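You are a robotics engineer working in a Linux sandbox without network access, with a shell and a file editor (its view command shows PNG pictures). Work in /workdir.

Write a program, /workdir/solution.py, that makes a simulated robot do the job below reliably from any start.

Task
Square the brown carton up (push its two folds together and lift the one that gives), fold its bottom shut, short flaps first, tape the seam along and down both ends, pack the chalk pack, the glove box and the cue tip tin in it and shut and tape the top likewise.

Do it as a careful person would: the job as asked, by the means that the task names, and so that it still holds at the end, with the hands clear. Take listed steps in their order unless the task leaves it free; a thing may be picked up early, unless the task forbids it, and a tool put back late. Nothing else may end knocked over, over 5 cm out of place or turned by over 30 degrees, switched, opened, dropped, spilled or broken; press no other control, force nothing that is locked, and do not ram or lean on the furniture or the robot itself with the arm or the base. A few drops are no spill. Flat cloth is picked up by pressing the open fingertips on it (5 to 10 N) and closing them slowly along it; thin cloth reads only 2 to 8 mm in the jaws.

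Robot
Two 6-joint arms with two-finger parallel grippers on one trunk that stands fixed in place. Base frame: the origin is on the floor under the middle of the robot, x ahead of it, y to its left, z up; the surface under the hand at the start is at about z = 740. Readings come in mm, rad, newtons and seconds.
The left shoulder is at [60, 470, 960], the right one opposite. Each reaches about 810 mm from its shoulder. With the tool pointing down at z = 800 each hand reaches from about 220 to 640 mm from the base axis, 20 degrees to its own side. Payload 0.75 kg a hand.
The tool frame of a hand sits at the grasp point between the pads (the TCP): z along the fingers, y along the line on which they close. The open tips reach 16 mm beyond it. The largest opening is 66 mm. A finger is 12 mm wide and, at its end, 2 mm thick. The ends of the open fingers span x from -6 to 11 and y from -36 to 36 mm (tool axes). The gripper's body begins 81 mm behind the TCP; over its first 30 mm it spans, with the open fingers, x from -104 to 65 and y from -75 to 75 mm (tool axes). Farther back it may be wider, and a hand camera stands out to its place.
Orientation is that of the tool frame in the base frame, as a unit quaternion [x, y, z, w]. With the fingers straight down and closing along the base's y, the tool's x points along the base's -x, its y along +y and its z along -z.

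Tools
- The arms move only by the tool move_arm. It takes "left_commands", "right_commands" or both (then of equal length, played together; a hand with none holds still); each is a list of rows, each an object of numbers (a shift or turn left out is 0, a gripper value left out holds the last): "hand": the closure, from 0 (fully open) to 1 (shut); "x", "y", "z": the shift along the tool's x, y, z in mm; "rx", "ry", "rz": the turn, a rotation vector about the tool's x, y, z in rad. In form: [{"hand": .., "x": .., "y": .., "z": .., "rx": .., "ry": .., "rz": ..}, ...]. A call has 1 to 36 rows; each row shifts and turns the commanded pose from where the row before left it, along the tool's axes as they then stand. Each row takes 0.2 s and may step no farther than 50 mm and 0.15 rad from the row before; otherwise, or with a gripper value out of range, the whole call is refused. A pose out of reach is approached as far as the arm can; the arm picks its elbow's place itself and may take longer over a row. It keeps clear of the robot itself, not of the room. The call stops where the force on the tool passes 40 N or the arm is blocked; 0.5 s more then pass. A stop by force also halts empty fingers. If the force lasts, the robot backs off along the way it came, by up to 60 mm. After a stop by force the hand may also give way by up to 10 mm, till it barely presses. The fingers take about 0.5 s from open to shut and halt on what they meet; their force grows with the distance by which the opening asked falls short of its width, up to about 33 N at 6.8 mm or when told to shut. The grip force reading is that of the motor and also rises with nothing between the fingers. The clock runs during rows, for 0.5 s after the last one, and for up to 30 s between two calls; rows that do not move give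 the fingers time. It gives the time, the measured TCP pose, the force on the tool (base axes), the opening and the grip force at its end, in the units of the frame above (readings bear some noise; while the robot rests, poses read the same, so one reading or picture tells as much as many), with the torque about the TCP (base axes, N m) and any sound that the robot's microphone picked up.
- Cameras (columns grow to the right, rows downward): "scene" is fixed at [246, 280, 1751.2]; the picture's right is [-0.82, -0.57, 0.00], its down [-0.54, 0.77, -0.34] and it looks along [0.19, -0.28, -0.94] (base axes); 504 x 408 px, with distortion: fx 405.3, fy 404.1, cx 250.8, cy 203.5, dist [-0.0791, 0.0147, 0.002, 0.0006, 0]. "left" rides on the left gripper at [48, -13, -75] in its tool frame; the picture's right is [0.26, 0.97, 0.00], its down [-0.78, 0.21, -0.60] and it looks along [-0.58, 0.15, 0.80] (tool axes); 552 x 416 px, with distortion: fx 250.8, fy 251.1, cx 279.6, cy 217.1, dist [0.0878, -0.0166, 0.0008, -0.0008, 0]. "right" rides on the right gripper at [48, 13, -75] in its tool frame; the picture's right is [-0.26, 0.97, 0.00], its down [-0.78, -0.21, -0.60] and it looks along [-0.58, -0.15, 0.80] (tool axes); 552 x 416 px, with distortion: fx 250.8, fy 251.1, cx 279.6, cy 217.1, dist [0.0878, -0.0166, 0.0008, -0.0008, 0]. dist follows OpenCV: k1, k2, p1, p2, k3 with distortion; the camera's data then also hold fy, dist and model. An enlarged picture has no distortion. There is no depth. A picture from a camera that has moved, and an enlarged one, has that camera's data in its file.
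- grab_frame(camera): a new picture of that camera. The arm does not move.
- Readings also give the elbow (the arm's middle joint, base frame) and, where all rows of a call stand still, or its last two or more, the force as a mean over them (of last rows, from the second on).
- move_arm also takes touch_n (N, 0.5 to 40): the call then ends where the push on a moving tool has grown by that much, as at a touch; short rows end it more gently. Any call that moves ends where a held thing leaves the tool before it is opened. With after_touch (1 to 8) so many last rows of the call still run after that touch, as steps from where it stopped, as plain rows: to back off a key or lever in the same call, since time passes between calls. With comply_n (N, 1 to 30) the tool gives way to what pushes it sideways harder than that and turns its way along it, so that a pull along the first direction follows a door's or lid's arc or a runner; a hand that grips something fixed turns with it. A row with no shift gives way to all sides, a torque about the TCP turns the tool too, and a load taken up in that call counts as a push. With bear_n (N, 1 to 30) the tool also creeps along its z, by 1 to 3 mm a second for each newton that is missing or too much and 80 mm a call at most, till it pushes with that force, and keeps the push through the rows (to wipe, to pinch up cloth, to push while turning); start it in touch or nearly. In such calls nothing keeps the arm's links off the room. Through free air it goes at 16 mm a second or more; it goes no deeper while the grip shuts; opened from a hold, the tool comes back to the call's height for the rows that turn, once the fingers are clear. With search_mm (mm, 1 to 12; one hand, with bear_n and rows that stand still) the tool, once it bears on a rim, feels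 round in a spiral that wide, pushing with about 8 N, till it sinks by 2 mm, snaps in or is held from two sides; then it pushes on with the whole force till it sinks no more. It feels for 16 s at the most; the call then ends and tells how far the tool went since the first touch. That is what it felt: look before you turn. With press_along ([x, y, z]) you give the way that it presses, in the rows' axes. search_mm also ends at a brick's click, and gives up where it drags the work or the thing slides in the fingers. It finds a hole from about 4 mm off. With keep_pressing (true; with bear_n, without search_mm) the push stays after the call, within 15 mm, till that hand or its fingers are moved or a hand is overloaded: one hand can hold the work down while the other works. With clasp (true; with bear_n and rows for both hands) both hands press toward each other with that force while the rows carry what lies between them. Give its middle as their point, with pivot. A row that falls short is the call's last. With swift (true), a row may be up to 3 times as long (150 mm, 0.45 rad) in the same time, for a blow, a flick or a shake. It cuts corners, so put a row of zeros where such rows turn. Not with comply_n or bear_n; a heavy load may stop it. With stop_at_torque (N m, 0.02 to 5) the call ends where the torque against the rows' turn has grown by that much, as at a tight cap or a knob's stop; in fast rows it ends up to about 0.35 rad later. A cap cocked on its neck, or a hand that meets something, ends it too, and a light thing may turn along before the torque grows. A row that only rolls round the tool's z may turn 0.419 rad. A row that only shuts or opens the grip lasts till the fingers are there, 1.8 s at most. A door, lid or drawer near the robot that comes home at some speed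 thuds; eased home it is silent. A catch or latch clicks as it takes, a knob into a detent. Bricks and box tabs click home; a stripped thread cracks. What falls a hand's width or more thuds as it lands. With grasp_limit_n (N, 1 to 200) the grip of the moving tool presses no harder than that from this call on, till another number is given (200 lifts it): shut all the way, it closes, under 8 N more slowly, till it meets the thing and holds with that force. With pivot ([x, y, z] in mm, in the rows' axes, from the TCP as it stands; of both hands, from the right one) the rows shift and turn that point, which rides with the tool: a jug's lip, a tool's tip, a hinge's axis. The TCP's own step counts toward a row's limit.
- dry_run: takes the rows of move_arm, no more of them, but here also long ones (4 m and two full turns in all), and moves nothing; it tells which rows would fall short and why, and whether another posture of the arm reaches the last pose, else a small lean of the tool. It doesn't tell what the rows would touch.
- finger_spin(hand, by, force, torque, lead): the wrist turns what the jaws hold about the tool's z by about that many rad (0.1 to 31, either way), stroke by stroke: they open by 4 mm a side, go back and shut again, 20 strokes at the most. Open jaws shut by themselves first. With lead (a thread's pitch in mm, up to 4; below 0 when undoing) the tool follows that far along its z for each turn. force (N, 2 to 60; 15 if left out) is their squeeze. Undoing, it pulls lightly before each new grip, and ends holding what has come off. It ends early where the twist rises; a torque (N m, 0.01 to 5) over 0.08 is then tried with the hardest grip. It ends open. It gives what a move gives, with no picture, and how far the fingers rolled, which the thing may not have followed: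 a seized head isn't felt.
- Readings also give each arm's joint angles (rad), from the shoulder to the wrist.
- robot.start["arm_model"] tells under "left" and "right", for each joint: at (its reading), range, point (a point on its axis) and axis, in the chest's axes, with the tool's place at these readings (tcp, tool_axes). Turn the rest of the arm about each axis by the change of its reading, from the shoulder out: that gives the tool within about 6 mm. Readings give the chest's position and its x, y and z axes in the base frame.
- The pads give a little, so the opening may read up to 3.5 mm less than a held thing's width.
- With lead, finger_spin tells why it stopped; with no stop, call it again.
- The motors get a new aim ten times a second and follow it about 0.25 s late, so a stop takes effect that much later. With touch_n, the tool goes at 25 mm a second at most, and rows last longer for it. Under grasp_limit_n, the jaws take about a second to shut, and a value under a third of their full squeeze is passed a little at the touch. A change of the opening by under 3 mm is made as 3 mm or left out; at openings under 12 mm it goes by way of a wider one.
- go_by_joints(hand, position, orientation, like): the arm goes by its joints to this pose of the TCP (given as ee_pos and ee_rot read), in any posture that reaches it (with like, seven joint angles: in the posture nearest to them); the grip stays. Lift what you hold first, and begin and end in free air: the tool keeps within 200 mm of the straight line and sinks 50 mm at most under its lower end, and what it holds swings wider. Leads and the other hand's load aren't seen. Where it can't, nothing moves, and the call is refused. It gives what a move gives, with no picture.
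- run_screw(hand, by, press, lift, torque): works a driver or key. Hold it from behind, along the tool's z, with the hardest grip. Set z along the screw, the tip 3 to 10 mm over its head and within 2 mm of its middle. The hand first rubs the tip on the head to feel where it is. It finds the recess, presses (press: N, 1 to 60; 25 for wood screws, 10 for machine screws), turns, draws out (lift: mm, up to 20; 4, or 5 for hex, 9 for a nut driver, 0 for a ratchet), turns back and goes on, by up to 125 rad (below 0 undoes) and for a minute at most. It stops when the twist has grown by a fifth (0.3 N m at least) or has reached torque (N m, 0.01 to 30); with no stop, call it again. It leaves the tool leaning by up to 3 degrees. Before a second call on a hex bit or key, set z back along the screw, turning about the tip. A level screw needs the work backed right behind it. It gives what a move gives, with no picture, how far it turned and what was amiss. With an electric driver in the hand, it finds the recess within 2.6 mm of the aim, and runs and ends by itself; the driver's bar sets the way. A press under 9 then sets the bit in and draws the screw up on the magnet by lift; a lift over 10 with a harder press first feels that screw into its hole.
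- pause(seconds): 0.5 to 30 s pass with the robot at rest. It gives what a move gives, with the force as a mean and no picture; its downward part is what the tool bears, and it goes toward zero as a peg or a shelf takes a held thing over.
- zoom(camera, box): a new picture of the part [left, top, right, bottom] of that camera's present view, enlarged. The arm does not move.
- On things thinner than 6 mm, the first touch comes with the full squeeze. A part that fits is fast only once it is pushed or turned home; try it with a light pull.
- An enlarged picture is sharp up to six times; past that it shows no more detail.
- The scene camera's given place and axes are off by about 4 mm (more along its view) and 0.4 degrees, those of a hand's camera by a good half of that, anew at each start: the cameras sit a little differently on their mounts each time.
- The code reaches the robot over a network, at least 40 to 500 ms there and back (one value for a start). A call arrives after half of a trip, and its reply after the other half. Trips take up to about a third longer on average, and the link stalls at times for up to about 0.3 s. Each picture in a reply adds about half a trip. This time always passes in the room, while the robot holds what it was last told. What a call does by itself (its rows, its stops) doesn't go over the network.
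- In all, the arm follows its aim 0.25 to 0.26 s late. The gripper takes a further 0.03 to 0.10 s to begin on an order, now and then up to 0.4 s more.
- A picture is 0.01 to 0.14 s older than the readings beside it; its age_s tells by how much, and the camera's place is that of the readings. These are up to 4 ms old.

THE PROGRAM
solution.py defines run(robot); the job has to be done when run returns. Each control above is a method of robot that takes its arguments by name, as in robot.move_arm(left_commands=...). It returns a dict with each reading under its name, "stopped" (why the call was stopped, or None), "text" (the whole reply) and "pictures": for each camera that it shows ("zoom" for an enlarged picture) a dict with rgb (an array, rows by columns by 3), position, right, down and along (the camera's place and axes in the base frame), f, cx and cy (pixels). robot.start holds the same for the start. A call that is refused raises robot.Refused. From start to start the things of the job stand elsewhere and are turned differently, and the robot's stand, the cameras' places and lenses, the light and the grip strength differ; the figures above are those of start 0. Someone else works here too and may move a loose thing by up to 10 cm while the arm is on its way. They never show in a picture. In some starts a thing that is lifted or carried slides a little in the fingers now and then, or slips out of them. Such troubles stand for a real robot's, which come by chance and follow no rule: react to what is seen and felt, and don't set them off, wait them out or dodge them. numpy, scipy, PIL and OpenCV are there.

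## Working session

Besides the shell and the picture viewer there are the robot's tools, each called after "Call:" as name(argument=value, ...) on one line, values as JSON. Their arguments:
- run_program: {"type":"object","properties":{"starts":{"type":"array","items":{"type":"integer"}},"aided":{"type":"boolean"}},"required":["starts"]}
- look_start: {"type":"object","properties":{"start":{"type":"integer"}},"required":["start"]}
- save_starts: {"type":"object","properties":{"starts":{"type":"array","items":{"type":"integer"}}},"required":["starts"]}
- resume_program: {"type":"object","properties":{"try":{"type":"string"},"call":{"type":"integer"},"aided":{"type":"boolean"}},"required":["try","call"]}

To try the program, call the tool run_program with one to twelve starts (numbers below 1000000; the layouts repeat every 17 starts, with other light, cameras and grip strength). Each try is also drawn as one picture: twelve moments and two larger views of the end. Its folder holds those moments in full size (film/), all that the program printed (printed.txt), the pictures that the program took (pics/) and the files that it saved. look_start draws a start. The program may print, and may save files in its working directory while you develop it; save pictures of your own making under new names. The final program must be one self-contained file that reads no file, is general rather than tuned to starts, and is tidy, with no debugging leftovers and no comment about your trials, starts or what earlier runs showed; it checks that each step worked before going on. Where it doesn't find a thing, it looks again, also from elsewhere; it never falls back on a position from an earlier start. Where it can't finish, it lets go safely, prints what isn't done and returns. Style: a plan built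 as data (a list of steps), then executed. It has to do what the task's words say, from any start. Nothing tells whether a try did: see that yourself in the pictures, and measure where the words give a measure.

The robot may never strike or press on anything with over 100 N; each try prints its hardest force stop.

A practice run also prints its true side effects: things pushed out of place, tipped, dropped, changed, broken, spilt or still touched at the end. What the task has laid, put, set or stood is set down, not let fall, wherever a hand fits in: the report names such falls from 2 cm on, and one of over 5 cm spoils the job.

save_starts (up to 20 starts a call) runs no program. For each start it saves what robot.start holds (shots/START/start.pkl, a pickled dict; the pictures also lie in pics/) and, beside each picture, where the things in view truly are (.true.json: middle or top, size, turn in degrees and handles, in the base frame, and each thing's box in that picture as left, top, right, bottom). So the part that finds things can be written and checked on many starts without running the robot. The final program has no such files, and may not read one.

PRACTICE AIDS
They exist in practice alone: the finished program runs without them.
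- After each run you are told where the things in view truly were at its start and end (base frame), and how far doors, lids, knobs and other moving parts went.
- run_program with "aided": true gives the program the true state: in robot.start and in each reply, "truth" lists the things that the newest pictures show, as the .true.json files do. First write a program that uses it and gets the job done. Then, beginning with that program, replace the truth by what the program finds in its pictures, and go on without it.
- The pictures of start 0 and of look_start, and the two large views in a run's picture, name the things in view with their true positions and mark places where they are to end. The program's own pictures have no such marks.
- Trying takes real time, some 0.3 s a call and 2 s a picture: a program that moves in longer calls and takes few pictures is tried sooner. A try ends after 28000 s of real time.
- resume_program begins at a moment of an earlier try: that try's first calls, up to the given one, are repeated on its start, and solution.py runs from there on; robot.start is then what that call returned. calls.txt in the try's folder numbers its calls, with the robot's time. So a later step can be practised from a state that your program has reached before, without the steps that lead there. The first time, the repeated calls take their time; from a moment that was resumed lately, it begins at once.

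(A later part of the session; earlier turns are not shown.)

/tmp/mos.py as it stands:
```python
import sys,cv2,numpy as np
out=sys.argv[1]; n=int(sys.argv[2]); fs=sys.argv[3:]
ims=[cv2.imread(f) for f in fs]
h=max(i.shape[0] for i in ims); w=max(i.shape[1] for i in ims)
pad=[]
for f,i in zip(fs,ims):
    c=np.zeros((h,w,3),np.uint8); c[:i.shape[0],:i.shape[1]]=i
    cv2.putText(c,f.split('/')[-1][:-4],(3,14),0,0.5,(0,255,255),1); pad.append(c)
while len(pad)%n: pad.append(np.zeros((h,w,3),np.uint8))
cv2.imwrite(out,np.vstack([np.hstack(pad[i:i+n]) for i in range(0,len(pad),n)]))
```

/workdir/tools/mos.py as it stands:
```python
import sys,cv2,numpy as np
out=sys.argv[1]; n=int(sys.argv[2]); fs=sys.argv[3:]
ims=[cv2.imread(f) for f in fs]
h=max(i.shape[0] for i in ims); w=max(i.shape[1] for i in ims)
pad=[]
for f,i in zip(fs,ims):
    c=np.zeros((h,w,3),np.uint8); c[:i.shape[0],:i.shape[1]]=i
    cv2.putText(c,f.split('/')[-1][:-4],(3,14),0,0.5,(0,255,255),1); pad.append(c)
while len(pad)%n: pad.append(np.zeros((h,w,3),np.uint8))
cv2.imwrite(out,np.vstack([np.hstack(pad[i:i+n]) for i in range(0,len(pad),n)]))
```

```bash
cd /workdir && wc -l src/*.py && ls runs | tail -12 && cat runs/085_start23/log.txt 2>/dev/null | head -80; ls runs/085_start23
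```

```text
  230 src/p1_base.py
  510 src/p2_see.py
  237 src/p3_job.py
   66 src/p4_steps.py
  234 src/p5_items.py
  325 src/p6_carton.py
  351 src/p7_tape.py
   68 src/p8_pack.py
   63 src/p9_plan.py
 2084 total
081_start19
082_start13
083_start13
084_start13
085_start10
085_start11
085_start14
085_start18
085_start20
085_start23
085_start29
085_start9
== 0 learn how the arms and cameras are misread t=0 #0
  carton #4 [462.6 -52.6   0.    2.    0.    0.    0.    0. ] n356 s0.97 d3.1  err [7.6 2.4 0. ]  bW=178
  carton #80 [462.6 -52.5   0.    2.    0.    0.    0.    0. ] n360 s0.98 d3.1  err [7.6 2.5 0. ]  bW=178 lW=2
  trims 37 res 0.26 err [-6.2 -1.   0.1] [ 1.3 -0.3  0.1 -3.7  2.7 -2.7] [-0.8  0.  -0.2  1.8  2.5  0.4]
== 1 clear the work area t=115 #80
  cue tip tin #83 [541.4 109.7   0. ] m156 err [-5.6 -1.3  0. ] 
  glove box #83 [432.7 252.6 -42. ] m287 err [-7.3 -0.4 -0. ] 
  chalk pack #83 [664.7 145.6   9.1] m620 err [-3.3 -0.4  0.1] 
  cue tip tin #86 [540.8 109.9   0. ] m128 err [-6.2 -1.1 -0. ] 
  cue tip tin #99 [518.4 309.1   0. ] m134 err [-6.6  0.1 -0. ] 
  glove box #99 [432.8 252.3 -42.1] m282 err [-7.2 -0.7 -0.1] 
  chalk pack #99 [664.6 145.3   9.2] m592 err [-3.4 -0.7  0.2] 
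  chalk pack #102 [662.7 145.6   9.1] m599 err [-5.3 -0.4  0.1] 
  chalk pack #110 [730.2 117.7   7.8] m529 err [-2.8 -2.3 -0.2] 
Setback while trying to clear the work area: out of reach: chalk pack
  cue tip tin #114 [518.2 309.1   0. ] m139 err [-6.8  0.1  0. ] 
  glove box #114 [432.5 252.2 -42. ] m279 err [-7.5 -0.8  0. ] 
  chalk pack #114 [729.4 117.6   7.5] m504 err [-3.6 -2.4 -0.5] 
Setback while trying to clear the work area: out of reach: chalk pack
  cue tip tin #118 [518.4 309.2  -0. ] m133 err [-6.6  0.2  0. ] 
  glove box #118 [432.5 252.3 -41.9] m270 err [-7.5 -0.7  0.1] 
  chalk pack #118 [729.7 117.7   7.9] m555 err [-3.3 -2.3 -0.1] 
Setback while trying to clear the work area: out of reach: chalk pack
GAVE UP
calls.txt
film
film.png
log.txt
pics
printed.txt
solution.py
states.txt
views.txt
```

```bash
cd /workdir && cat src/p5_items.py
```

```text
# ---------------------------------------------------------------- loose things

ITEMS = (TIN, GLOVE, CHALK)
PACKING_POSE = np.array([400.0, -20, 0])
PACKING_TILT = 28
FLOOR = 2 * BOARD

Grasp = namedtuple("Grasp", "aim way tilt along rise")


def closure_for(opening):
    return max(0.0, 1 - opening / 66)


def body_of(name, pose):
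    """A plain box round a loose thing."""
    size = KINDS[name].size
    return on_table(Boxes.of(drum((0, 0, 12), 25.5, 24, 4) if name == TIN else block((0, 0, size[2] / 2), size)), pose)


def grasp_on(name, pose, way, tilt, along, rise=0):
    """A grasp across a thing, the fingertips leaning along it in the direction `way`, the camera below."""
    ahead, size = heading(way), KINDS[name].size
    p = np.array([pose[0], pose[1], TABLE + max(size[2] - 6, 23) + rise]) + ahead * along
    return Grasp(Aim(p, frame(leaning(ahead, tilt), -ahead), grip=closure_for(size[1] + 16)), way, tilt, along, rise)


def backed(aim, distance):
    return aim.but(-aim.R[:, 2] * distance)


def neighbours(job, name):
    return [body_of(other, job.things[other]) for other in ITEMS if other != name and other not in job.packed]


def gap_to(shapes, name, pose):
    """How far a thing lying there would keep from the shapes."""
    corners = body_of(name, pose).corners().reshape(-1, 3)
    outline = np.vstack([(corners + np.roll(corners, k, 0)) / 2 for k in (0, 2, 4)])
    return min((shape.distance(outline) for shape in shapes), default=np.inf)


def grasp_room(job, name, aim, carton):
    """How freely the left hand gets to a grasp and away: the least of joint margin and clearance."""
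    arm = job.arms["left"]
    ease = arm.ease([backed(aim, 100), aim, aim.but(Z * 40), backed(aim.but(Z * 40), 70)])
    if ease < 0:
        return ease
    points = aim.p + HAND_POINTS @ aim.R.T
    sweep = np.vstack([points, points + Z * 40] + [points - aim.R[:, 2] * d for d in (15, 50, 100)])
    return min([ease, room_left(points[4:], TABLE, max(630, aim.p[0] + 50)), carton.distance(sweep) - 6]
               + [other.distance(sweep) for other in neighbours(job, name)])


def ways_along(name, pose):
    return range(0, 360, 15) if name == TIN else (pose[2], pose[2] + 180)


def packing_grasp(job, name, pose, carton, room=3):
    """The grasp by which a thing lying there can go straight into the carton, or None."""
    grasps = [grasp_on(name, pose, way, PACKING_TILT, 0 if name == TIN else 16) for way in ways_along(name, pose)]
    rooms = [min(grasp_room(job, name, g.aim, carton), 12) - abs(wrap(g.way + 50)) / 100 for g in grasps]
    return grasps[int(np.argmax(rooms))] if max(rooms) > room else None


def shifting_grasp(job, name, pose, carton):
    """The plainest grasp that reaches a thing, or None."""
    reach = -(KINDS[name].size[0] / 2 - 26)
    grasps = [grasp_on(name, pose, way, tilt, along, rise) for way in ways_along(name, pose)
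              for tilt in (0, 10, 20, 30, 40, 50) for along in {0, reach} for rise in (0, 7)]
    grasps.sort(key=lambda g: abs(g.tilt - 20) / 2 - g.along / 2 + abs(wrap(g.way + 40)) / 20 + 3 * g.rise)
    for least in (5, 1):
        for grasp in grasps:
            if grasp_room(job, name, grasp.aim, carton) > least:
                return grasp
    return None


def holds(job, hand, width):
    return width - 7 < job.arms[hand].opening < width + 4


def sighted(job, name, hand, target):
    """Corrects a thing's pose by a look from a hand that hovers near it; False if it is no longer there."""
    pose = job.things[name]
    seen = find_thing(job.views(target, 60 + KINDS[name].size[0] / 2, [hand]), [name], job.things)
    if not seen or norm(seen.pose[:2] - pose[:2]) > 15 or abs(wrap(seen.pose[2] - pose[2], KINDS[name].period or 1)) > 8:
        return False
    job.things[name] = seen.pose
    return True


def close_in(job, name, grasp):
    """Nears a grasp in stages, with a look at each; gives it as corrected, or None if the thing is no longer there."""
    job.travel(left=backed(grasp.aim, 100))
    yaw = job.things[name][2]
    if not sighted(job, name, "left", grasp.aim.p):
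        return None
    pose = job.things[name]
    grasp = grasp_on(name, pose, grasp.way + wrap(pose[2] - yaw, 180), *grasp[2:])
    job.move(20, 1, left=backed(grasp.aim, 45))
    if has_moved(job.views(grasp.aim.p, 150, ["left"]), name, pose):
        return None
    job.move((15, 8), 1, left=[backed(grasp.aim, 30), grasp.aim])
    return grasp


def pick_up(job, name, choose):
    """Takes a thing with the left hand; gives the grasp, or None if there is none."""
    arm, width = job.arms["left"], KINDS[name].size[1]
    for _ in range(5):
        grasp = choose(job, name, job.things[name], job.carton.shape())
        if grasp is None:
            return None
        grasp = close_in(job, name, grasp)
        if grasp:
            job.grip("left", 1, grasp_limit_n=25)
        if grasp and holds(job, "left", width):
            arm.weight = 0.6
            arm.carried = (body_of(name, job.things[name]).corners().reshape(-1, 3) - grasp.aim.p) @ grasp.aim.R
            job.held["left"], job.grasp = name, grasp
            lifted = grasp.aim.but(Z * 40, grip=1)
            job.move((10, 20), left=[lifted, backed(lifted, 70)])
            if holds(job, "left", width):
                return grasp
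        release(job, "left", 66)
        job.withdraw()
        job.locate([name])
    raise Setback(f"the {name} could not be taken")


def release(job, hand, opening):
    arm = job.arms[hand]
    job.held.pop(hand, None)
    arm.weight, arm.carried = 0.0, np.zeros((0, 3))
    job.grip(hand, closure_for(opening))


def in_the_way(job, name, pose):
    """Whether a thing lies where the carton is to be squared, turned and packed."""
    corners = body_of(name, pose).corners().reshape(-1, 3)
    near_fold = job.carton.stance == LYING and any(abs(a) < 110 and b < 175 for a, b in map(job.carton.local, corners))
    return near_fold or ((corners[:, 0] < 600) & (corners[:, 1] < 165)).any()


def open_carton():
    return Carton(UPRIGHT, PACKING_POSE, flaps=(-35, 0, -35, 0)).shape()


def lies_ready(job, name, pose, room=3):
    return not in_the_way(job, name, pose) and packing_grasp(job, name, pose, open_carton(), room) is not None


def free_spot(job, name, grasp):
    """The nearest handy place for a thing held so, and the aim that sets it down there."""
    carton = job.carton.shape()
    spots = [np.array([x, y, way], float) for x in range(310, 531, 30) for y in range(220, 431, 30) for way in (-60, -30, 0, -90)]
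    spots.sort(key=lambda s: norm(s[:2] - job.things[name][:2]) + abs(wrap(s[2] - grasp.way)))
    for gap, room in ((45, 10), (25, 8), (25, 4)):
        for spot in spots:
            if gap_to(neighbours(job, name) + [carton], name, spot) > gap and lies_ready(job, name, spot, room):
                aim = grasp_on(name, spot, spot[2], *grasp[2:]).aim.but(grip=1)
                if grasp_room(job, name, aim, carton) > 3:
                    return spot, aim
    raise Setback(f"there is no room to put the {name} aside")


def set_down(job):
    """Sets what the left hand holds down at a handy place."""
    name = job.held.get("left")
    if name is None:
        return
    if not holds(job, "left", KINDS[name].size[1]):
        return release(job, "left", 66)
    spot, aim = free_spot(job, name, job.grasp)
    job.travel(left=backed(aim.but(Z * 40), 70))
    job.move((20, 10, 4), 1, left=[aim.but(Z * 40), aim.but(Z * 10), aim.but(-Z * 3)])
    release(job, "left", KINDS[name].size[1] + 16)
    job.things[name] = spot
    job.move((10, 25), left=[backed(aim.but(grip=None), 35), backed(aim.but(grip=None), 100)])


def hooking_path(job, name, pose):
    """The left fingers' way down behind a thing and back towards the shoulder with it, or None."""
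    middle = np.array([pose[0], pose[1], TABLE + 12])
    outwards = np.degrees(np.arctan2(*(middle - shoulder("left"))[1::-1]))
    way, beyond = heading(outwards), heading(outwards + (name != TIN) * wrap(pose[2] + 90 - outwards, 180))

    def claw(back, up, tilt):
        p = middle + beyond * (KINDS[name].size[1] / 2 + 13 - back) + Z * up
        return Aim(p, frame(leaning(way, tilt), -way), grip=0.75, at=Z * 16)

    paths = [[backed(claw(0, 50, tilt), 60), claw(0, 35, tilt), claw(0, 0, tilt), claw(90, 0, tilt / 2), claw(80, 90, tilt / 2)]
             for tilt in range(20, 57, 4)]
    path = max(paths, key=lambda path: min(job.arms["left"].ease(path), 10))
    return path if job.arms["left"].ease(path) > 0 else None


def hook(job, name):
    """Draws a thing nearer that lies too far off to be grasped; False if that is out of reach too."""
    pose = job.things[name]
    path = hooking_path(job, name, pose)
    if path is None:
        return False
    hover, over, *draw = path
    job.travel(left=hover)
    job.move(20, 1, left=over)
    job.move((8, 8, 20), left=hover if has_moved(job.views(over.p, 150, ["left"]), name, pose) else draw)
    return True


def shift_thing(job, name):
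    """Brings a thing to a handy place, or at least nearer; False if it is out of reach."""
    if pick_up(job, name, shifting_grasp) is None:
        return hook(job, name)
    set_down(job)
    return True


def make_ready(job, names):
    """Moves things until each of those named lies out of the way and handy to be packed."""
    loose = [name for name in ITEMS if name not in job.packed]
    for _ in range(9):
        job.locate(loose)
        awkward = [name for name in names if not lies_ready(job, name, job.things[name])]
        if not awkward:
            return
        awkward.sort(key=lambda name: (shifting_grasp(job, name, job.things[name], job.carton.shape()) is None,
                                       norm(job.things[name][:2] - shoulder("left")[:2])))
        if not any(shift_thing(job, name) for name in awkward):
            raise Setback("out of reach: " + ", ".join(awkward))
    raise Setback("the things do not come to lie handy")
```

```bash
cd /workdir && cat src/p1_base.py src/p3_job.py
```

```text
"""Square up a flat carton, fold and tape its bottom, pack three things, fold and tape its top.

Lengths are in mm, forces in N, joint angles in rad and all other angles in degrees.
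"""
from collections import namedtuple
from dataclasses import dataclass, field, replace
from functools import lru_cache

import cv2
import numpy as np
from scipy.spatial.transform import Rotation

X, Y, Z = np.eye(3)
ZERO = np.zeros(3)
SIDE = {"left": 1, "right": -1}
TABLE = 740.0


class Setback(Exception):
    """A step did not go as it should."""


# ---------------------------------------------------------------- geometry

def cos(degrees):
    return np.cos(np.radians(degrees))


def sin(degrees):
    return np.sin(np.radians(degrees))


def norm(v):
    return float(np.linalg.norm(v))


def unit(v):
    return np.asarray(v, float) / norm(v)


def cross(a, b):
    return np.array([a[1] * b[2] - a[2] * b[1], a[2] * b[0] - a[0] * b[2], a[0] * b[1] - a[1] * b[0]])


def heading(degrees):
    return np.array([cos(degrees), sin(degrees), 0.0])


def wrap(degrees, period=360):
    return (degrees + period / 2) % period - period / 2


def turn(vector):
    """The rotation by a rotation vector given in degrees."""
    return cv2.Rodrigues(np.radians(np.asarray(vector, float)))[0]


def angle_between(A, B):
    return np.degrees(np.arccos(np.clip((np.trace(A.T @ B) - 1) / 2, -1, 1)))


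def frame(z, x):
    """The axes with the given z whose x is as near to the given one as can be."""
    z = unit(z)
    y = unit(cross(z, x))
    return np.column_stack([cross(y, z), y, z])


def leaning(towards, degrees):
    """The direction of fingers that point down and lean their tips that far towards a side."""
    return towards * sin(degrees) - Z * cos(degrees)


# ---------------------------------------------------------------- kinematics

UPPER_ARM, FOREARM, HAND = np.array([59.55, 0.0, 300.0]), 300.0, 199.7
JOINT_LOW = np.radians([-175, -104, 22, -175, 6, -175])
JOINT_HIGH = np.radians([175, 70, 178, 175, 126, 175])
JOINT_STIFFNESS = np.array([80.0, 450, 350, 60, 90, 15])
JOINT_FRICTION = np.array([0.004, 0.0095, 0.009, 0.004, 0.004, 0.007])
JOINT_SAG = np.array([0, 0.002, 0.002, 0, 0, 0])


def shoulder(hand):
    return np.array([60.0, 470.0 * SIDE[hand], 960.0])


def about_y(a):
    c, s = np.cos(a), np.sin(a)
    return np.array([[c, 0, s], [0, 1, 0], [-s, 0, c]])


def about_z(a):
    c, s = np.cos(a), np.sin(a)
    return np.array([[c, -s, 0], [s, c, 0], [0, 0, 1]])


def chain(hand, q):
    """The tool's place and axes, and a point on each joint's axis with that axis."""
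    waist = about_z(q[0])
    forearm = waist @ about_y(q[1] + q[2])
    rolled = forearm @ about_z(q[3])
    R = rolled @ about_y(q[4]) @ about_z(q[5])
    base = shoulder(hand)
    elbow = base + waist @ about_y(q[1]) @ UPPER_ARM
    wrist = elbow + FOREARM * forearm[:, 2]
    axes = [Z, waist[:, 1], waist[:, 1], forearm[:, 2], rolled[:, 1], R[:, 2]]
    return wrist + HAND * R[:, 2], R, [base, base, elbow, wrist, wrist, wrist], axes


def forward(hand, q):
    return chain(hand, q)[:2]


def inverse(hand, p, R):
    """The joint angles for a tool pose; out of reach, the elbow leaves its range."""
    d = p - HAND * R[:, 2] - shoulder(hand)
    upper, crook = norm(UPPER_ARM), np.arctan2(UPPER_ARM[0], UPPER_ARM[2])
    bend = np.arccos(np.clip((d @ d - upper ** 2 - FOREARM ** 2) / (2 * upper * FOREARM), -1, 1))
    inner = np.arctan2(FOREARM * np.sin(bend), upper + FOREARM * np.cos(bend))
    arm = [np.arctan2(d[1], d[0]), np.arctan2(norm(d[:2]), d[2]) - inner - crook, bend + crook]
    M = (about_z(arm[0]) @ about_y(arm[1] + arm[2])).T @ R
    return np.array(arm + [np.arctan2(M[1, 2], M[0, 2]), np.arccos(np.clip(M[2, 2], -1, 1)), np.arctan2(M[2, 1], -M[2, 0])])


def joint_margin(q):
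    return np.degrees(min((q - JOINT_LOW).min(), (JOINT_HIGH - q).min()))


@dataclass
class Aim:
    """Where the tool's point `at` is to be, the tool's axes, its push there and its closure."""
    p: np.ndarray
    R: np.ndarray
    push: np.ndarray = field(default_factory=ZERO.copy)
    grip: float = None
    at: np.ndarray = field(default_factory=ZERO.copy)

    @property
    def tcp(self):
        return self.p - self.R @ self.at

    def but(self, shift=ZERO, **changes):
        return replace(self, p=self.p + shift, **changes)

    def towards(self, other, t):
        p = self.tcp + self.R @ other.at
        R = self.R @ Rotation.from_rotvec(Rotation.from_matrix(self.R.T @ other.R).as_rotvec() * t).as_matrix()
        return Aim(p + (other.p - p) * t, R, self.push + (other.push - self.push) * t, other.grip, other.at)

    def rows_to(self, other, step):
        span = max(norm(other.tcp - self.tcp) / step, angle_between(self.R, other.R) / 7,
                   norm(other.push - self.push) / 3, 1)
        return int(np.ceil(span - 1e-6))


class Arm:
    """One arm: turns true tool poses and pushes into rows for its soft, slightly misread joints."""

    def __init__(self, hand, reading):
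        self.hand = hand
        self.offset = np.zeros(6)
        self.lag = np.zeros(6)
        self.weight, self.weight_at = 0.0, ZERO
        self.carried = np.zeros((0, 3))
        self.read(reading)
        self.restart()

    def read(self, reading):
        h = self.hand
        self.read_pose = np.array(reading[h + "_ee_pos"], float), Rotation.from_quat(reading[h + "_ee_rot"]).as_matrix()
        self.read_q = inverse(h, *self.read_pose)
        self.opening = reading[h + "_opening"]

    def restart(self):
        """Go on from where the arm stands, as the robot does after a stop."""
        self.command = self.read_pose
        self.q = self.read_q + self.offset
        self.aim = Aim(*self.pose())

    def trim(self, offset):
        self.q = self.q + offset - self.offset
        self.aim = Aim(*forward(self.hand, self.q))
        self.offset = offset

    def pose(self):
        return forward(self.hand, self.read_q + self.offset)

    def error(self):
        p, R = self.pose()
        return p + R @ self.aim.at - self.aim.p

    def margin(self, q):
        return joint_margin(q - self.offset)

    def joints_for(self, aim):
        return inverse(self.hand, aim.tcp, aim.R)

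    def ease(self, aims):
        """How far, in degrees, a path keeps from the joints' limits and from jumps of the wrist."""
        q = self.joints_for(aims[0])
        worst = self.margin(q)
        for a, b in zip(aims, aims[1:]):
            n = a.rows_to(b, 40)
            for k in range(1, n + 1):
                if worst < 0:
                    return worst
                last, q = q, self.joints_for(a.towards(b, k / n))
                worst = min(worst, self.margin(q), 45 - np.degrees(np.abs(q - last).max()))
        return worst

    def row(self, aim):
        q = self.joints_for(aim)
        if self.margin(q) < -3 or np.abs(q - self.q).max() > 0.8:
            raise Setback(f"the {self.hand} arm cannot reach {np.round(aim.tcp)}")
        self.lag = np.clip(self.lag + (q - self.q) / 0.003, -1, 1)
        self.q, self.aim = q, aim
        p, R, points, axes = chain(self.hand, q)
        torque = np.array([axis @ (cross(aim.p - point, aim.push) + cross(p + R @ self.weight_at - point, Z * self.weight))
                           for point, axis in zip(points, axes)]) / 1000
        p, R = forward(self.hand, q - self.offset - JOINT_SAG + JOINT_FRICTION * self.lag + torque / JOINT_STIFFNESS)
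        p0, R0 = self.command
        shift, spin = R0.T @ (p - p0), Rotation.from_matrix(R0.T @ R).as_rotvec()
        shift *= 49.5 / max(49.5, norm(shift))
        spin *= 0.149 / max(0.149, norm(spin))
        self.command = p0 + R0 @ shift, R0 @ Rotation.from_rotvec(spin).as_matrix()
        row = dict(zip(("x", "y", "z", "rx", "ry", "rz"), map(float, [*shift, *spin])))
        if aim.grip is not None:
            row["hand"] = float(aim.grip)
        return row


# ---------------------------------------------------------------- moving and looking

def mirrored(*points):
    return [(x, s * y, z) for x, y, z in points for s in (1, -1)]


HAND_POINTS = np.array(mirrored((-6, 35, 16), (11, 35, 16), (0, 41, -3), (0, 49, -25), (0, 62, -65), (22, 75, -85),
                                (-22, 75, -85), (-60, 30, -85), (-104, 30, -85), (-104, 30, -130), (65, 30, -72),
                                (0, 35, -200)), float)
LOOKOUTS = {"left": ((265, 235), (345, 300), (225, 170)), "right": ((265, -325), (345, -380), (225, -235))}
WORK_SPOT = np.array([410.0, -50, 820])


def camera_mount(hand):
    """The place and the axes (right, down, along) of a hand's camera in its tool frame."""
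    s = SIDE[hand]
    return np.array([48.0, -13 * s, -75]), frame([-0.577, 0.153 * s, 0.802], [0.256 * s, 0.967, 0])


def camera_aim(hand, eye, target, roll):
    """The aim that puts a hand's camera at `eye` with the target in the part of the picture clear of the fingers."""
    place, axes = camera_mount(hand)
    R = frame(target - eye, cross(Z, target - shoulder(hand))) @ turn(Z * roll) @ turn(-X * 17) @ axes.T
    return Aim(eye - R @ place, R, grip=0)


def gaze(hand, eye, target):
    """An aim within reach that looks at the target from about `eye`."""
    homewards = unit((shoulder(hand) - eye) * [1, 1, 0])
    aims = [camera_aim(hand, eye + homewards * back, target, roll)
            for back in (0, 25, 50, 80) for roll in (0, 25, -25, 50, -50, 75, -75)]
    return max(aims, key=lambda aim: min(joint_margin(inverse(hand, aim.p, aim.R)), 6))


def room_left(points, floor, back=630):
    """How far points keep from the floor height, the leaflet at the back and the robot's platform."""
    x, _, z = points.T
    return min((z - floor).min(), (back + 0.3 * (z - TABLE) - x).min(), np.maximum(x - 200, z - 835).min())


class Job:
    """The robot, its arms and what is known of the things on the table."""

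    def __init__(self, robot):
        self.robot = robot
        self.arms = {hand: Arm(hand, robot.start) for hand in SIDE}
        self.trims = {"scene": np.zeros(6), "left": np.zeros(12), "right": np.zeros(12)}
        self.greys = {camera: [] for camera in self.trims}
        self.scene = None
        self.carton = Carton(LYING, np.array([400.0, -60, 0]), 2.0)
        self.things = {}
        self.packed, self.offered = [], set()
        self.grasp = self.mount = self.gun_home = self.gun_rest = None
        self.held = {}
        self.sounds = ""

    def take(self, reply):
        if "left_ee_pos" in reply:
            for arm in self.arms.values():
                arm.read(reply)
        self.sounds += f" {reply.get('heard') or ''}"
        return reply

    def wait(self, seconds):
        self.take(self.robot.pause(seconds=seconds))

    def play(self, paths, **options):
        """Runs one aim a row for each hand given; a stop on the way is a setback."""
        n = max(map(len, paths.values()))
        for first in range(0, n, 36):
            try:
                rows = {hand + "_commands": [self.arms[hand].row(path[min(i, len(path) - 1)])
                                             for i in range(first, min(n, first + 36))] for hand, path in paths.items()}
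                stopped = self.take(self.robot.move_arm(**rows, **options))["stopped"]
            except (Setback, self.robot.Refused) as trouble:
                stopped = str(trouble)
            if stopped:
                for hand in paths:
                    self.arms[hand].restart()
                raise Setback(f"a move was stopped: {stopped}")

    def move(self, step=35, hold=0, **aims):
        """Straight moves through the aims of one hand or of both in step; `step` is in mm a row, per leg."""
        aims = {hand: v if isinstance(v, list) else [v] for hand, v in aims.items()}
        steps = step if isinstance(step, tuple) else (step,)
        paths, here = {hand: [] for hand in aims}, {hand: self.arms[hand].aim for hand in aims}
        for leg in range(max(map(len, aims.values()))):
            there = {hand: v[min(leg, len(v) - 1)] for hand, v in aims.items()}
            n = max(here[hand].rows_to(there[hand], steps[min(leg, len(steps) - 1)]) for hand in aims)
            for hand in aims:
                paths[hand] += [here[hand].towards(there[hand], k / n) for k in range(1, n + 1)]
            here = there
        self.play({hand: path + path[-1:] * hold for hand, path in paths.items()})

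    def grip(self, hand, closure, rows=4, **options):
        self.play({hand: [self.arms[hand].aim.but(grip=closure)] * rows}, **options)

    def hand_points(self, hand, q):
        p, R = forward(hand, q)
        return p + np.vstack([HAND_POINTS, self.arms[hand].carried]) @ R.T

    def route(self, hand, goal, others):
        """A path by the joints to the goal, raised as far as it takes to keep clear of everything."""
        arm, carton = self.arms[hand], self.carton.shape()
        start, end = arm.q, arm.joints_for(goal)
        if arm.margin(end) < -3:
            raise Setback(f"the {hand} arm cannot reach {np.round(goal.tcp)}")

        def clearance(q):
            points = self.hand_points(hand, q)
            apart = np.linalg.norm(points[:, None] - others, axis=2).min(initial=999) - 60
            return min(room_left(points, TABLE + 50), carton.distance(points) - 10, apart)

        def raised(q, lift):
            return q - lift * np.array([0, 1, -0.4, 0, 0, 0])

        def fill(stops):
            path = []
            for a, b in zip(stops, stops[1:]):
                poses = [Aim(*forward(hand, a + (b - a) * t)) for t in np.linspace(0, 1, 9)]
                span = max(max(norm(v.p - u.p) / 36, angle_between(u.R, v.R) / 7) for u, v in zip(poses, poses[1:]))
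                n = int(np.ceil(max(8 * span, np.abs(b - a).max() / 0.2, 1)))
                path += [a + (b - a) * k / n for k in range(1, n + 1)]
            return path

        enough, best = min(20, clearance(start) - 2, clearance(end) - 2), (-np.inf, [])
        for up, over in ((0, 0), (0, 0.2), (0.2, 0), (0.2, 0.2), (0, 0.45), (0.45, 0), (0.45, 0.45), (0.75, 0.75)):
            path = fill([start] + [raised(start, up)] * bool(up) + [raised(end, over)] * bool(over) + [end])
            best = max(best, (min(map(clearance, path)), path), key=lambda option: option[0])
            if best[0] >= enough:
                break
        return [Aim(*forward(hand, q), grip=goal.grip) for q in best[1][:-1]] + [goal]

    def travel(self, **goals):
        """Free moves of one hand or both to their goals."""
        still = [self.hand_points(hand, arm.q) for hand, arm in self.arms.items() if hand not in goals]
        others = np.vstack(still + [np.zeros((0, 3))])
        self.play({hand: self.route(hand, goal, others) for hand, goal in goals.items()})

    def free_hands(self):
        return [hand for hand in SIDE if hand not in self.held]

    def look_out(self, target=WORK_SPOT, choice=0):
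        height = min(target[2] + 390, 1240)
        goals = {hand: gaze(hand, np.array([*LOOKOUTS[hand][choice], height]), target) for hand in self.free_hands()}
        goals = {hand: goal for hand, goal in goals.items()
                 if np.abs(self.arms[hand].joints_for(goal) - self.arms[hand].q).max() > 0.05}
        if goals:
            self.travel(**goals)

    def view(self, camera, box=None):
        """A new view from a camera, whole or enlarged."""
        if box is None:
            picture = self.take(self.robot.grab_frame(camera=camera))["pictures"][camera]
            grey = table_grey(picture["rgb"])
            self.greys[camera] += [] if grey is None else [grey]
        else:
            picture = self.take(self.robot.zoom(camera=camera, box=box))["pictures"]["zoom"]
        white = np.median(self.greys[camera] or [np.full(3, 135.0)], 0)
        view = View(camera, picture, white, self.arms[camera].read_q if camera in SIDE else None)
        view.C, view.R = view.corrected(self.trims[camera])
        if camera == "scene" and box is None:
            self.scene = view
        return view

    def views(self, target, radius, hands):
        """Views from the hands as they stand, and from the scene camera enlarged round the target."""
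        middle = self.scene.project(target)
        half = radius * self.scene.f / norm(target - self.scene.C) * self.scene.size / self.scene.size[1]
        low, high = np.maximum(middle - half, 0), np.minimum(middle + half, self.scene.size)
        scene = [self.view("scene", [int(v) for v in (*low, *high)])] if (high - low > 20).all() else []
        return scene + [self.view(hand) for hand in hands]

    def carton_middle(self):
        c = self.carton
        if c.stance == LYING:
            return c.point(0, -75 * cos(c.skew), TABLE + 75 * sin(c.skew))
        return c.point(0, 0, c.crease - 40)

    def glance_at_carton(self):
        """The carton as it shows from where the hands are, or None."""
        return find_carton(self.views(self.carton_middle(), 250, self.free_hands()), self.carton)

    def locate_carton(self):
        for choice in range(3):
            self.look_out(self.carton_middle(), choice)
            found = self.glance_at_carton()
            if found:
                self.carton = found
                return found
        raise Setback("the carton is not to be seen as it should be")

    def approach_carton(self, hovers):
        """Brings the hands to their hovers by the carton and makes sure that it is still there."""
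        before = self.carton
        self.travel(**hovers(before))
        found = self.glance_at_carton()
        if found is None or norm(found.pose - before.pose) > 4:
            if norm(self.locate_carton().pose - before.pose) > 8:
                raise Setback("the carton has been moved")
            self.travel(**hovers(self.carton))
        return self.carton

    def surveys(self, hand):
        """Views of one hand's side of the table, from place after place."""
        middle = np.array([470.0, 200 if hand == "left" else -460, TABLE])
        for dx, dy, height in ((-120, 0, 380), (-20, 110, 330), (-170, -90, 330), (-80, -70, 300), (-160, 150, 300), (-60, -200, 380)):
            eye = middle + [dx, dy * SIDE[hand], height]
            self.travel(**{hand: gaze(hand, eye, middle + [0, dy * SIDE[hand] / 2, 0])})
            yield self.views(middle, 270, [hand])

    def locate(self, names):
        """Finds things that are to be packed, looking until all are seen."""
        missing = list(names)
        for views in self.surveys("left"):
            for name in list(missing):
                found = find_thing(views, [name], self.things)
                if found:
                    self.things[name] = found.pose
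                    missing.remove(name)
            if not missing:
                return
        raise Setback("not to be seen: " + ", ".join(missing))

    def withdraw(self):
        """Takes all pushes off and backs the hands out along their fingers and upwards."""
        for hand, arm in self.arms.items():
            aim = Aim(*arm.pose())
            if aim.p[2] > TABLE + 300:
                continue
            for back, up in ((50, 70), (0, 90), (80, 20), (30, 20)):
                path = [aim, aim.but(Z * up / 4 - aim.R[:, 2] * back / 2), aim.but(Z * up - aim.R[:, 2] * back)]
                if arm.ease(path) > 0:
                    self.move(12, **{hand: path})
                    break
```

```bash
cd /workdir && sed -n 80,120p runs/085_start23/calls.txt | cut -c1-260; sed -n 80,120p runs/085_start23/states.txt | cut -c1-260; cat runs/085_start23/printed.txt | tail -20
```

```text
80 115.0 s zoom
81 118.9 s move_arm
82 119.0 s zoom
83 119.2 s grab_frame
84 121.7 s move_arm
85 121.8 s zoom
86 121.9 s grab_frame
87 123.5 s move_arm
88 123.6 s zoom
89 123.7 s grab_frame
90 125.7 s move_arm
91 127.5 s move_arm
92 129.7 s move_arm
93 131.6 s move_arm
94 134.6 s move_arm
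95 136.1 s move_arm
96 138.2 s move_arm
97 140.4 s move_arm
98 140.5 s zoom
99 140.7 s grab_frame
100 145.0 s move_arm
101 145.1 s zoom
102 145.3 s grab_frame
103 146.8 s move_arm
104 147.0 s zoom
105 147.1 s grab_frame
106 148.7 s move_arm
107 151.6 s move_arm
108 155.4 s move_arm
109 155.5 s zoom
110 155.7 s grab_frame
111 158.2 s move_arm
112 159.4 s move_arm
113 159.6 s zoom
114 159.7 s grab_frame
115 162.4 s move_arm
116 163.8 s move_arm
117 163.9 s zoom
118 164.0 s grab_frame
119 166.7 s move_arm
```

```bash
cd /workdir && head -5 runs/085_start23/states.txt | cut -c1-400; grep -n "" runs/085_start23/states.txt | sed -n 55,80p | cut -c1-330; cat tools/pic.py; ls runs/085_start23/pics | tail -30; cat dev/wrap.py
```

```text
0 0 0.0 eJzFVm1oHEUYvuvtbj6MtlpaDEJJoXipQhQqJT9q5+oVI7l6mlBQg+l1b3fuZs3tR/cj8UoFg+2ZyGBCMyrtH6vV/kkpUgIGBfck+qvtjxaLRRAh0LTFlqOlpcHSpLO7kzPFy9WeAWe5nWH2/brnned9533uk3RjyB+Ykzr1NOnaOEjeI62YN/W0bhMU6cKcaKqWv8nlYMYmVHKbqZYlOSRqMkECFvRMxoL0+1rNUY18W0rSTdimOjlbEU1TzBPclDKhpGuWbTqSTcYI5n1Jgus0ORAZI4nQARIPp8mHpJu0JsIJ4QBBKzEv23kDeiorMu1keCj4GsHhLSSZTHbO0+G/EiGbpIfjz4cechCqhiM5MUvQY+hxLwa0enEET9VqUxiAShbZ
1 80 114.7 eJy1WAlYFNcd32UPQWGp8agWE/i0ViLGAxXUom8ULMSNixiPBBBYdgeGsJczu9HViguJwLZjvcYD0yiGFjyTNt6N8W1BPjWCikYC6qeCUcqCxKogGOx2dmcGImVhoO3b79v/7Jv/+fsfM28t4u27hwpcixSrFuiTqZg3M6l1VCApwfXJeiOFiWJIsRLXEq5NsQZNMVI051xc28EpxpQ6NYVJSak+JYVA6fvDdSatwTwxUaXH0Ylak8aYpsRxpZkivRNxVKXXEUbcpDJS2yhS4uKkyAE6NcOyjZILNlDhwmQqh1pMBcqFcukGCvMlJWqj2YA6RTxSZlDWXOauiBSGUQqFYoGDXq4vucBIJVvDJzc8+cTw+vOdQDQq4nRtlAn+PPnA+
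import sys,glob,json,subprocess
# pic.py RUN/START cols call...   -> /tmp/m.png with the pictures of these calls
def pics(run):
    d='/workdir/runs/'+run.replace('/','_start')
    V=[json.loads(l) for l in open(d+'/views.txt')]
    num=lambda f:int(f.split('/')[-1].split('_')[0])
    P=[p for p in sorted(glob.glob(d+'/pics/*.png'),key=num) if num(p)][-len(V):]
    return {v[0]:(p,v) for v,p in zip(V,P)}
if __name__=='__main__':
    L=[]; D=pics(sys.argv[1])
    for a in sys.argv[3:]:
        if ':' in a: D=pics(a.split(':')[0]); a=a.split(':')[1]
        L.append(D[int(a)][0])
    subprocess.run(['python3','/workdir/tools/mos.py','/tmp/m.png',sys.argv[2]]+L)
104_left.json
104_left.png
106_zoom.json
106_zoom.png
107_left.json
107_left.png
118_zoom.json
118_zoom.png
119_left.json
119_left.png
121_zoom.json
121_zoom.png
122_left.json
122_left.png
125_zoom.json
125_zoom.png
126_left.json
126_left.png
131_zoom.json
131_zoom.png
132_left.json
132_left.png
135_zoom.json
135_zoom.png
136_left.json
136_left.png
140_zoom.json
140_zoom.png
141_left.json
141_left.png

# ======================= dev wrapper
import pickle, base64, io, time, zlib, traceback
np.set_printoptions(precision=1, suppress=True, linewidth=220)
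_log=open('log.txt','a'); T={}; J=[None]; NC=[0]
def print(*a): _log.write(' '.join(str(x) for x in a)+'\n'); _log.flush()
class Proxy:
    def __init__(s,r): s._r=r; s.start=r.start; s.Refused=r.Refused; s.t=r.start.get('clock',0); s.last=r.start
    def __getattr__(s,n):
        f=getattr(s._r,n)
        def g(**k):
            t0=s.t; r=f(**k); NC[0]+=1; s.t=r.get('clock',s.t)
            if 'left_ee_pos' in r: s.last=r
            if r.get('truth'):
                for t in r['truth']: T[t['name']]=dict(t,n=NC[0])
            for key in r:
                if ('sound' in key or 'heard' in key) and r[key]: print('  SOUND',key,s.t,str(r[key])[:100])
            odd=[l for l in r.get('text','').splitlines() if l.strip() and l.split(':')[0] not in r and 'picture' not in l[:30]]
            if odd: open('texts.txt','a').write(f"#{NC[0]} {n} {' | '.join(odd)[:600]}\n")
            if n=='move_arm' and not r.get('stopped') and s.t-t0<0.2*max(len(k.get(h+'_commands',[])) for h in SIDE): print('  SHORT',s.t-t0,r['text'][:900])
            if r.get('stopped'): print('  STOP',s.t,r['stopped'][:250])
            return r
        return g
class _P(pickle.Pickler):
    def persistent_id(s,o):
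        if isinstance(o,Proxy): return 'robot'
        if isinstance(o,View): return 'none'
        if isinstance(o,type) and globals().get(o.__name__) is o: return 'c'+o.__name__
class _U(pickle.Unpickler):
    def persistent_load(s,i): return s.robot if i=='robot' else None if i=='none' else globals()[i[1:]]
def dump(job,i):
    b=io.BytesIO(); _P(b).dump(job); open('states.txt','a').write(f'{i} {NC[0]} {job.robot.t} {base64.b64encode(zlib.compress(b.getvalue())).decode()}\n')
def tstate():
    s=''; c=T.get('brown carton'); n=max([t['n'] for t in T.values()]+[0])
    for k,t in sorted(T.items(),key=lambda v:v[0].split()[::-1]):
        if 'now' in t and t['n']>=n-3 and abs(t['now'])>0.9:
            w=k.split()[2:]; s+=f" {''.join(x[0] if x!='bottom' else 'B' for x in w[:-1])}{'W' if w[-1]=='wall' else ''}={t['now']:.0f}"
    for k in ITEMS:
        t=T.get(k); f=T.get('brown carton')
        if t and f and t['n']>=n-3 and t['centre'][1]<90 and J[0].carton.stance==UPRIGHT:
            s+=f" {k[:2]}{np.r_[J[0].carton.local(np.array(t['centre'])),t['centre'][2]].round()}"
    return s
def tpose(c):
    n=max([t['n'] for t in T.values()]+[0]); g=lambda k:T[k] if k in T and T[k]['n']>=n-3 else None
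    f=g('brown carton')
    if not f: return None
    if c.stance==LYING: return np.array([*f['centre'][:2],c.pose[2]+wrap(f['yaw']+90-c.pose[2],180)])
    yaw=c.pose[2]+wrap(f['yaw']-c.pose[2],180); w=heading(yaw+90); p=np.array(f['centre'],float); p=p+w*76.75*np.sign((c.point(0,0,0)-p)@w)
    return np.array([p[0],p[1],yaw])
def show(tag,hands=SIDE):
    j=J[0]
    for h in hands:
        a=j.arms[h]; print(f"  {tag} t={j.robot.t:.0f} {h[0]} aim{a.aim.p} err{a.error()} re{angle_between(a.pose()[1],a.aim.R):.1f} F{np.array(j.robot.last[h+'_ft_force'])} op{a.opening}")
def snap(tag,target=None,radius=200):
    j=J[0]; j.views(j.carton_middle() if target is None else target,radius,()); t=tpose(j.carton)
    print(f'  {tag} t={j.robot.t:.0f} #{NC[0]}',None if t is None else t,'tilt',T.get('brown carton',{}).get('tilt'),tstate())
_refine=refine; LASTFIT=[None]
def refine(*a,**k): LASTFIT[0]=_refine(*a,**k); return LASTFIT[0]
def fs(): f=LASTFIT[0]; return f'n{f.edges} s{f.share:.2f} d{f.doubt[:3].max():.1f}' if f else ''
_find_carton=find_carton
def find_carton(views,e):
    c=_find_carton(views,e); x=LASTFIT[0].x; t=tpose(e.given(x))
    print(f'  carton #{NC[0]}',x,fs(),'' if c else 'REJECT','err',None if t is None else x[:3]-t,tstate()); return c
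_find_thing=find_thing
def find_thing(views,names,g):
    LASTFIT[0]=None; s=_find_thing(views,names,g); name=s.name if s else names[0]; t=T.get('red tape gun' if 'gun' in name else name)
    if t and name==UPTURNED_GUN: t=dict(t,centre=list(np.array(t['centre'])+turn(Z*t['yaw'])@[-152,0,0]),yaw=t['yaw']+180)
    if t and name==GUN_ON_EDGE: t=dict(t,centre=list(np.array(t['centre'])+turn(Z*t['yaw'])@[37,0,0]))
    x=s.pose if s else None
    print(f'  {name} #{NC[0]}',x,f'm{s.merit/1000:.0f}' if s else fs(),'err',None if x is None or t is None else np.r_[x[:2]-t['centre'][:2],wrap(x[2]-t['yaw'],KINDS[name].period or 1e-6)],'' if x is not None else t and np.array(t['centre'])); return s
_fit_trims=fit_trims
def fit_trims(views,m,c):
    r=_fit_trims(views,m,c); t=tpose(c); print('  trims',len(views),f'res {r[2]:.2f}','err',None if t is None else r[0]-t,r[1]['left'][6:],r[1]['right'][6:]); return r
import json
_view=Job.view
def view(s,camera,box=None):
    v=_view(s,camera,box); open('views.txt','a').write(json.dumps([NC[0],camera,np.median(s.greys[camera] or [np.full(3,135.)],0).tolist(),None if v.joints is None else v.joints.tolist(),v.C.tolist(),v.R.tolist()])+'\n'); return v
Job.view=view
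FIRST,LAST=0,99
def run(robot):
    px=Proxy(robot); first=0
    if robot.start.get('clock',0)>0:
        first,NC[0],_,b=RESUME; u=_U(io.BytesIO(zlib.decompress(base64.b64decode(b)))); u.robot=px; job=u.load(); [job.__dict__.setdefault(k,v) for k,v in Job(px).__dict__.items()]; job.view('scene')
    else: job=Job(px)
    J[0]=job
    for i,step in list(enumerate(PLAN))[first:LAST+1]:
        dump(job,i); print(f'== {i} {step.title} t={px.t:.0f} #{NC[0]}')
        try: ok=carry_out(job,step) if RETRY else step.action(job,*step.arguments) or True
        except Exception: print(" <".join(f.name for f in traceback.extract_tb(__import__("sys").exc_info()[2])[1:]),"\nEXC",traceback.format_exc().splitlines()[-1]); return
        if not ok: print('GAVE UP'); return
    dump(job,i+1); print(f'== end t={px.t:.0f} #{NC[0]}')
RETRY=False
```

```bash
cd /workdir && python3 tools/pic.py 085/23 3 99 102 105 101 104 109
```

```text
(no output)
```

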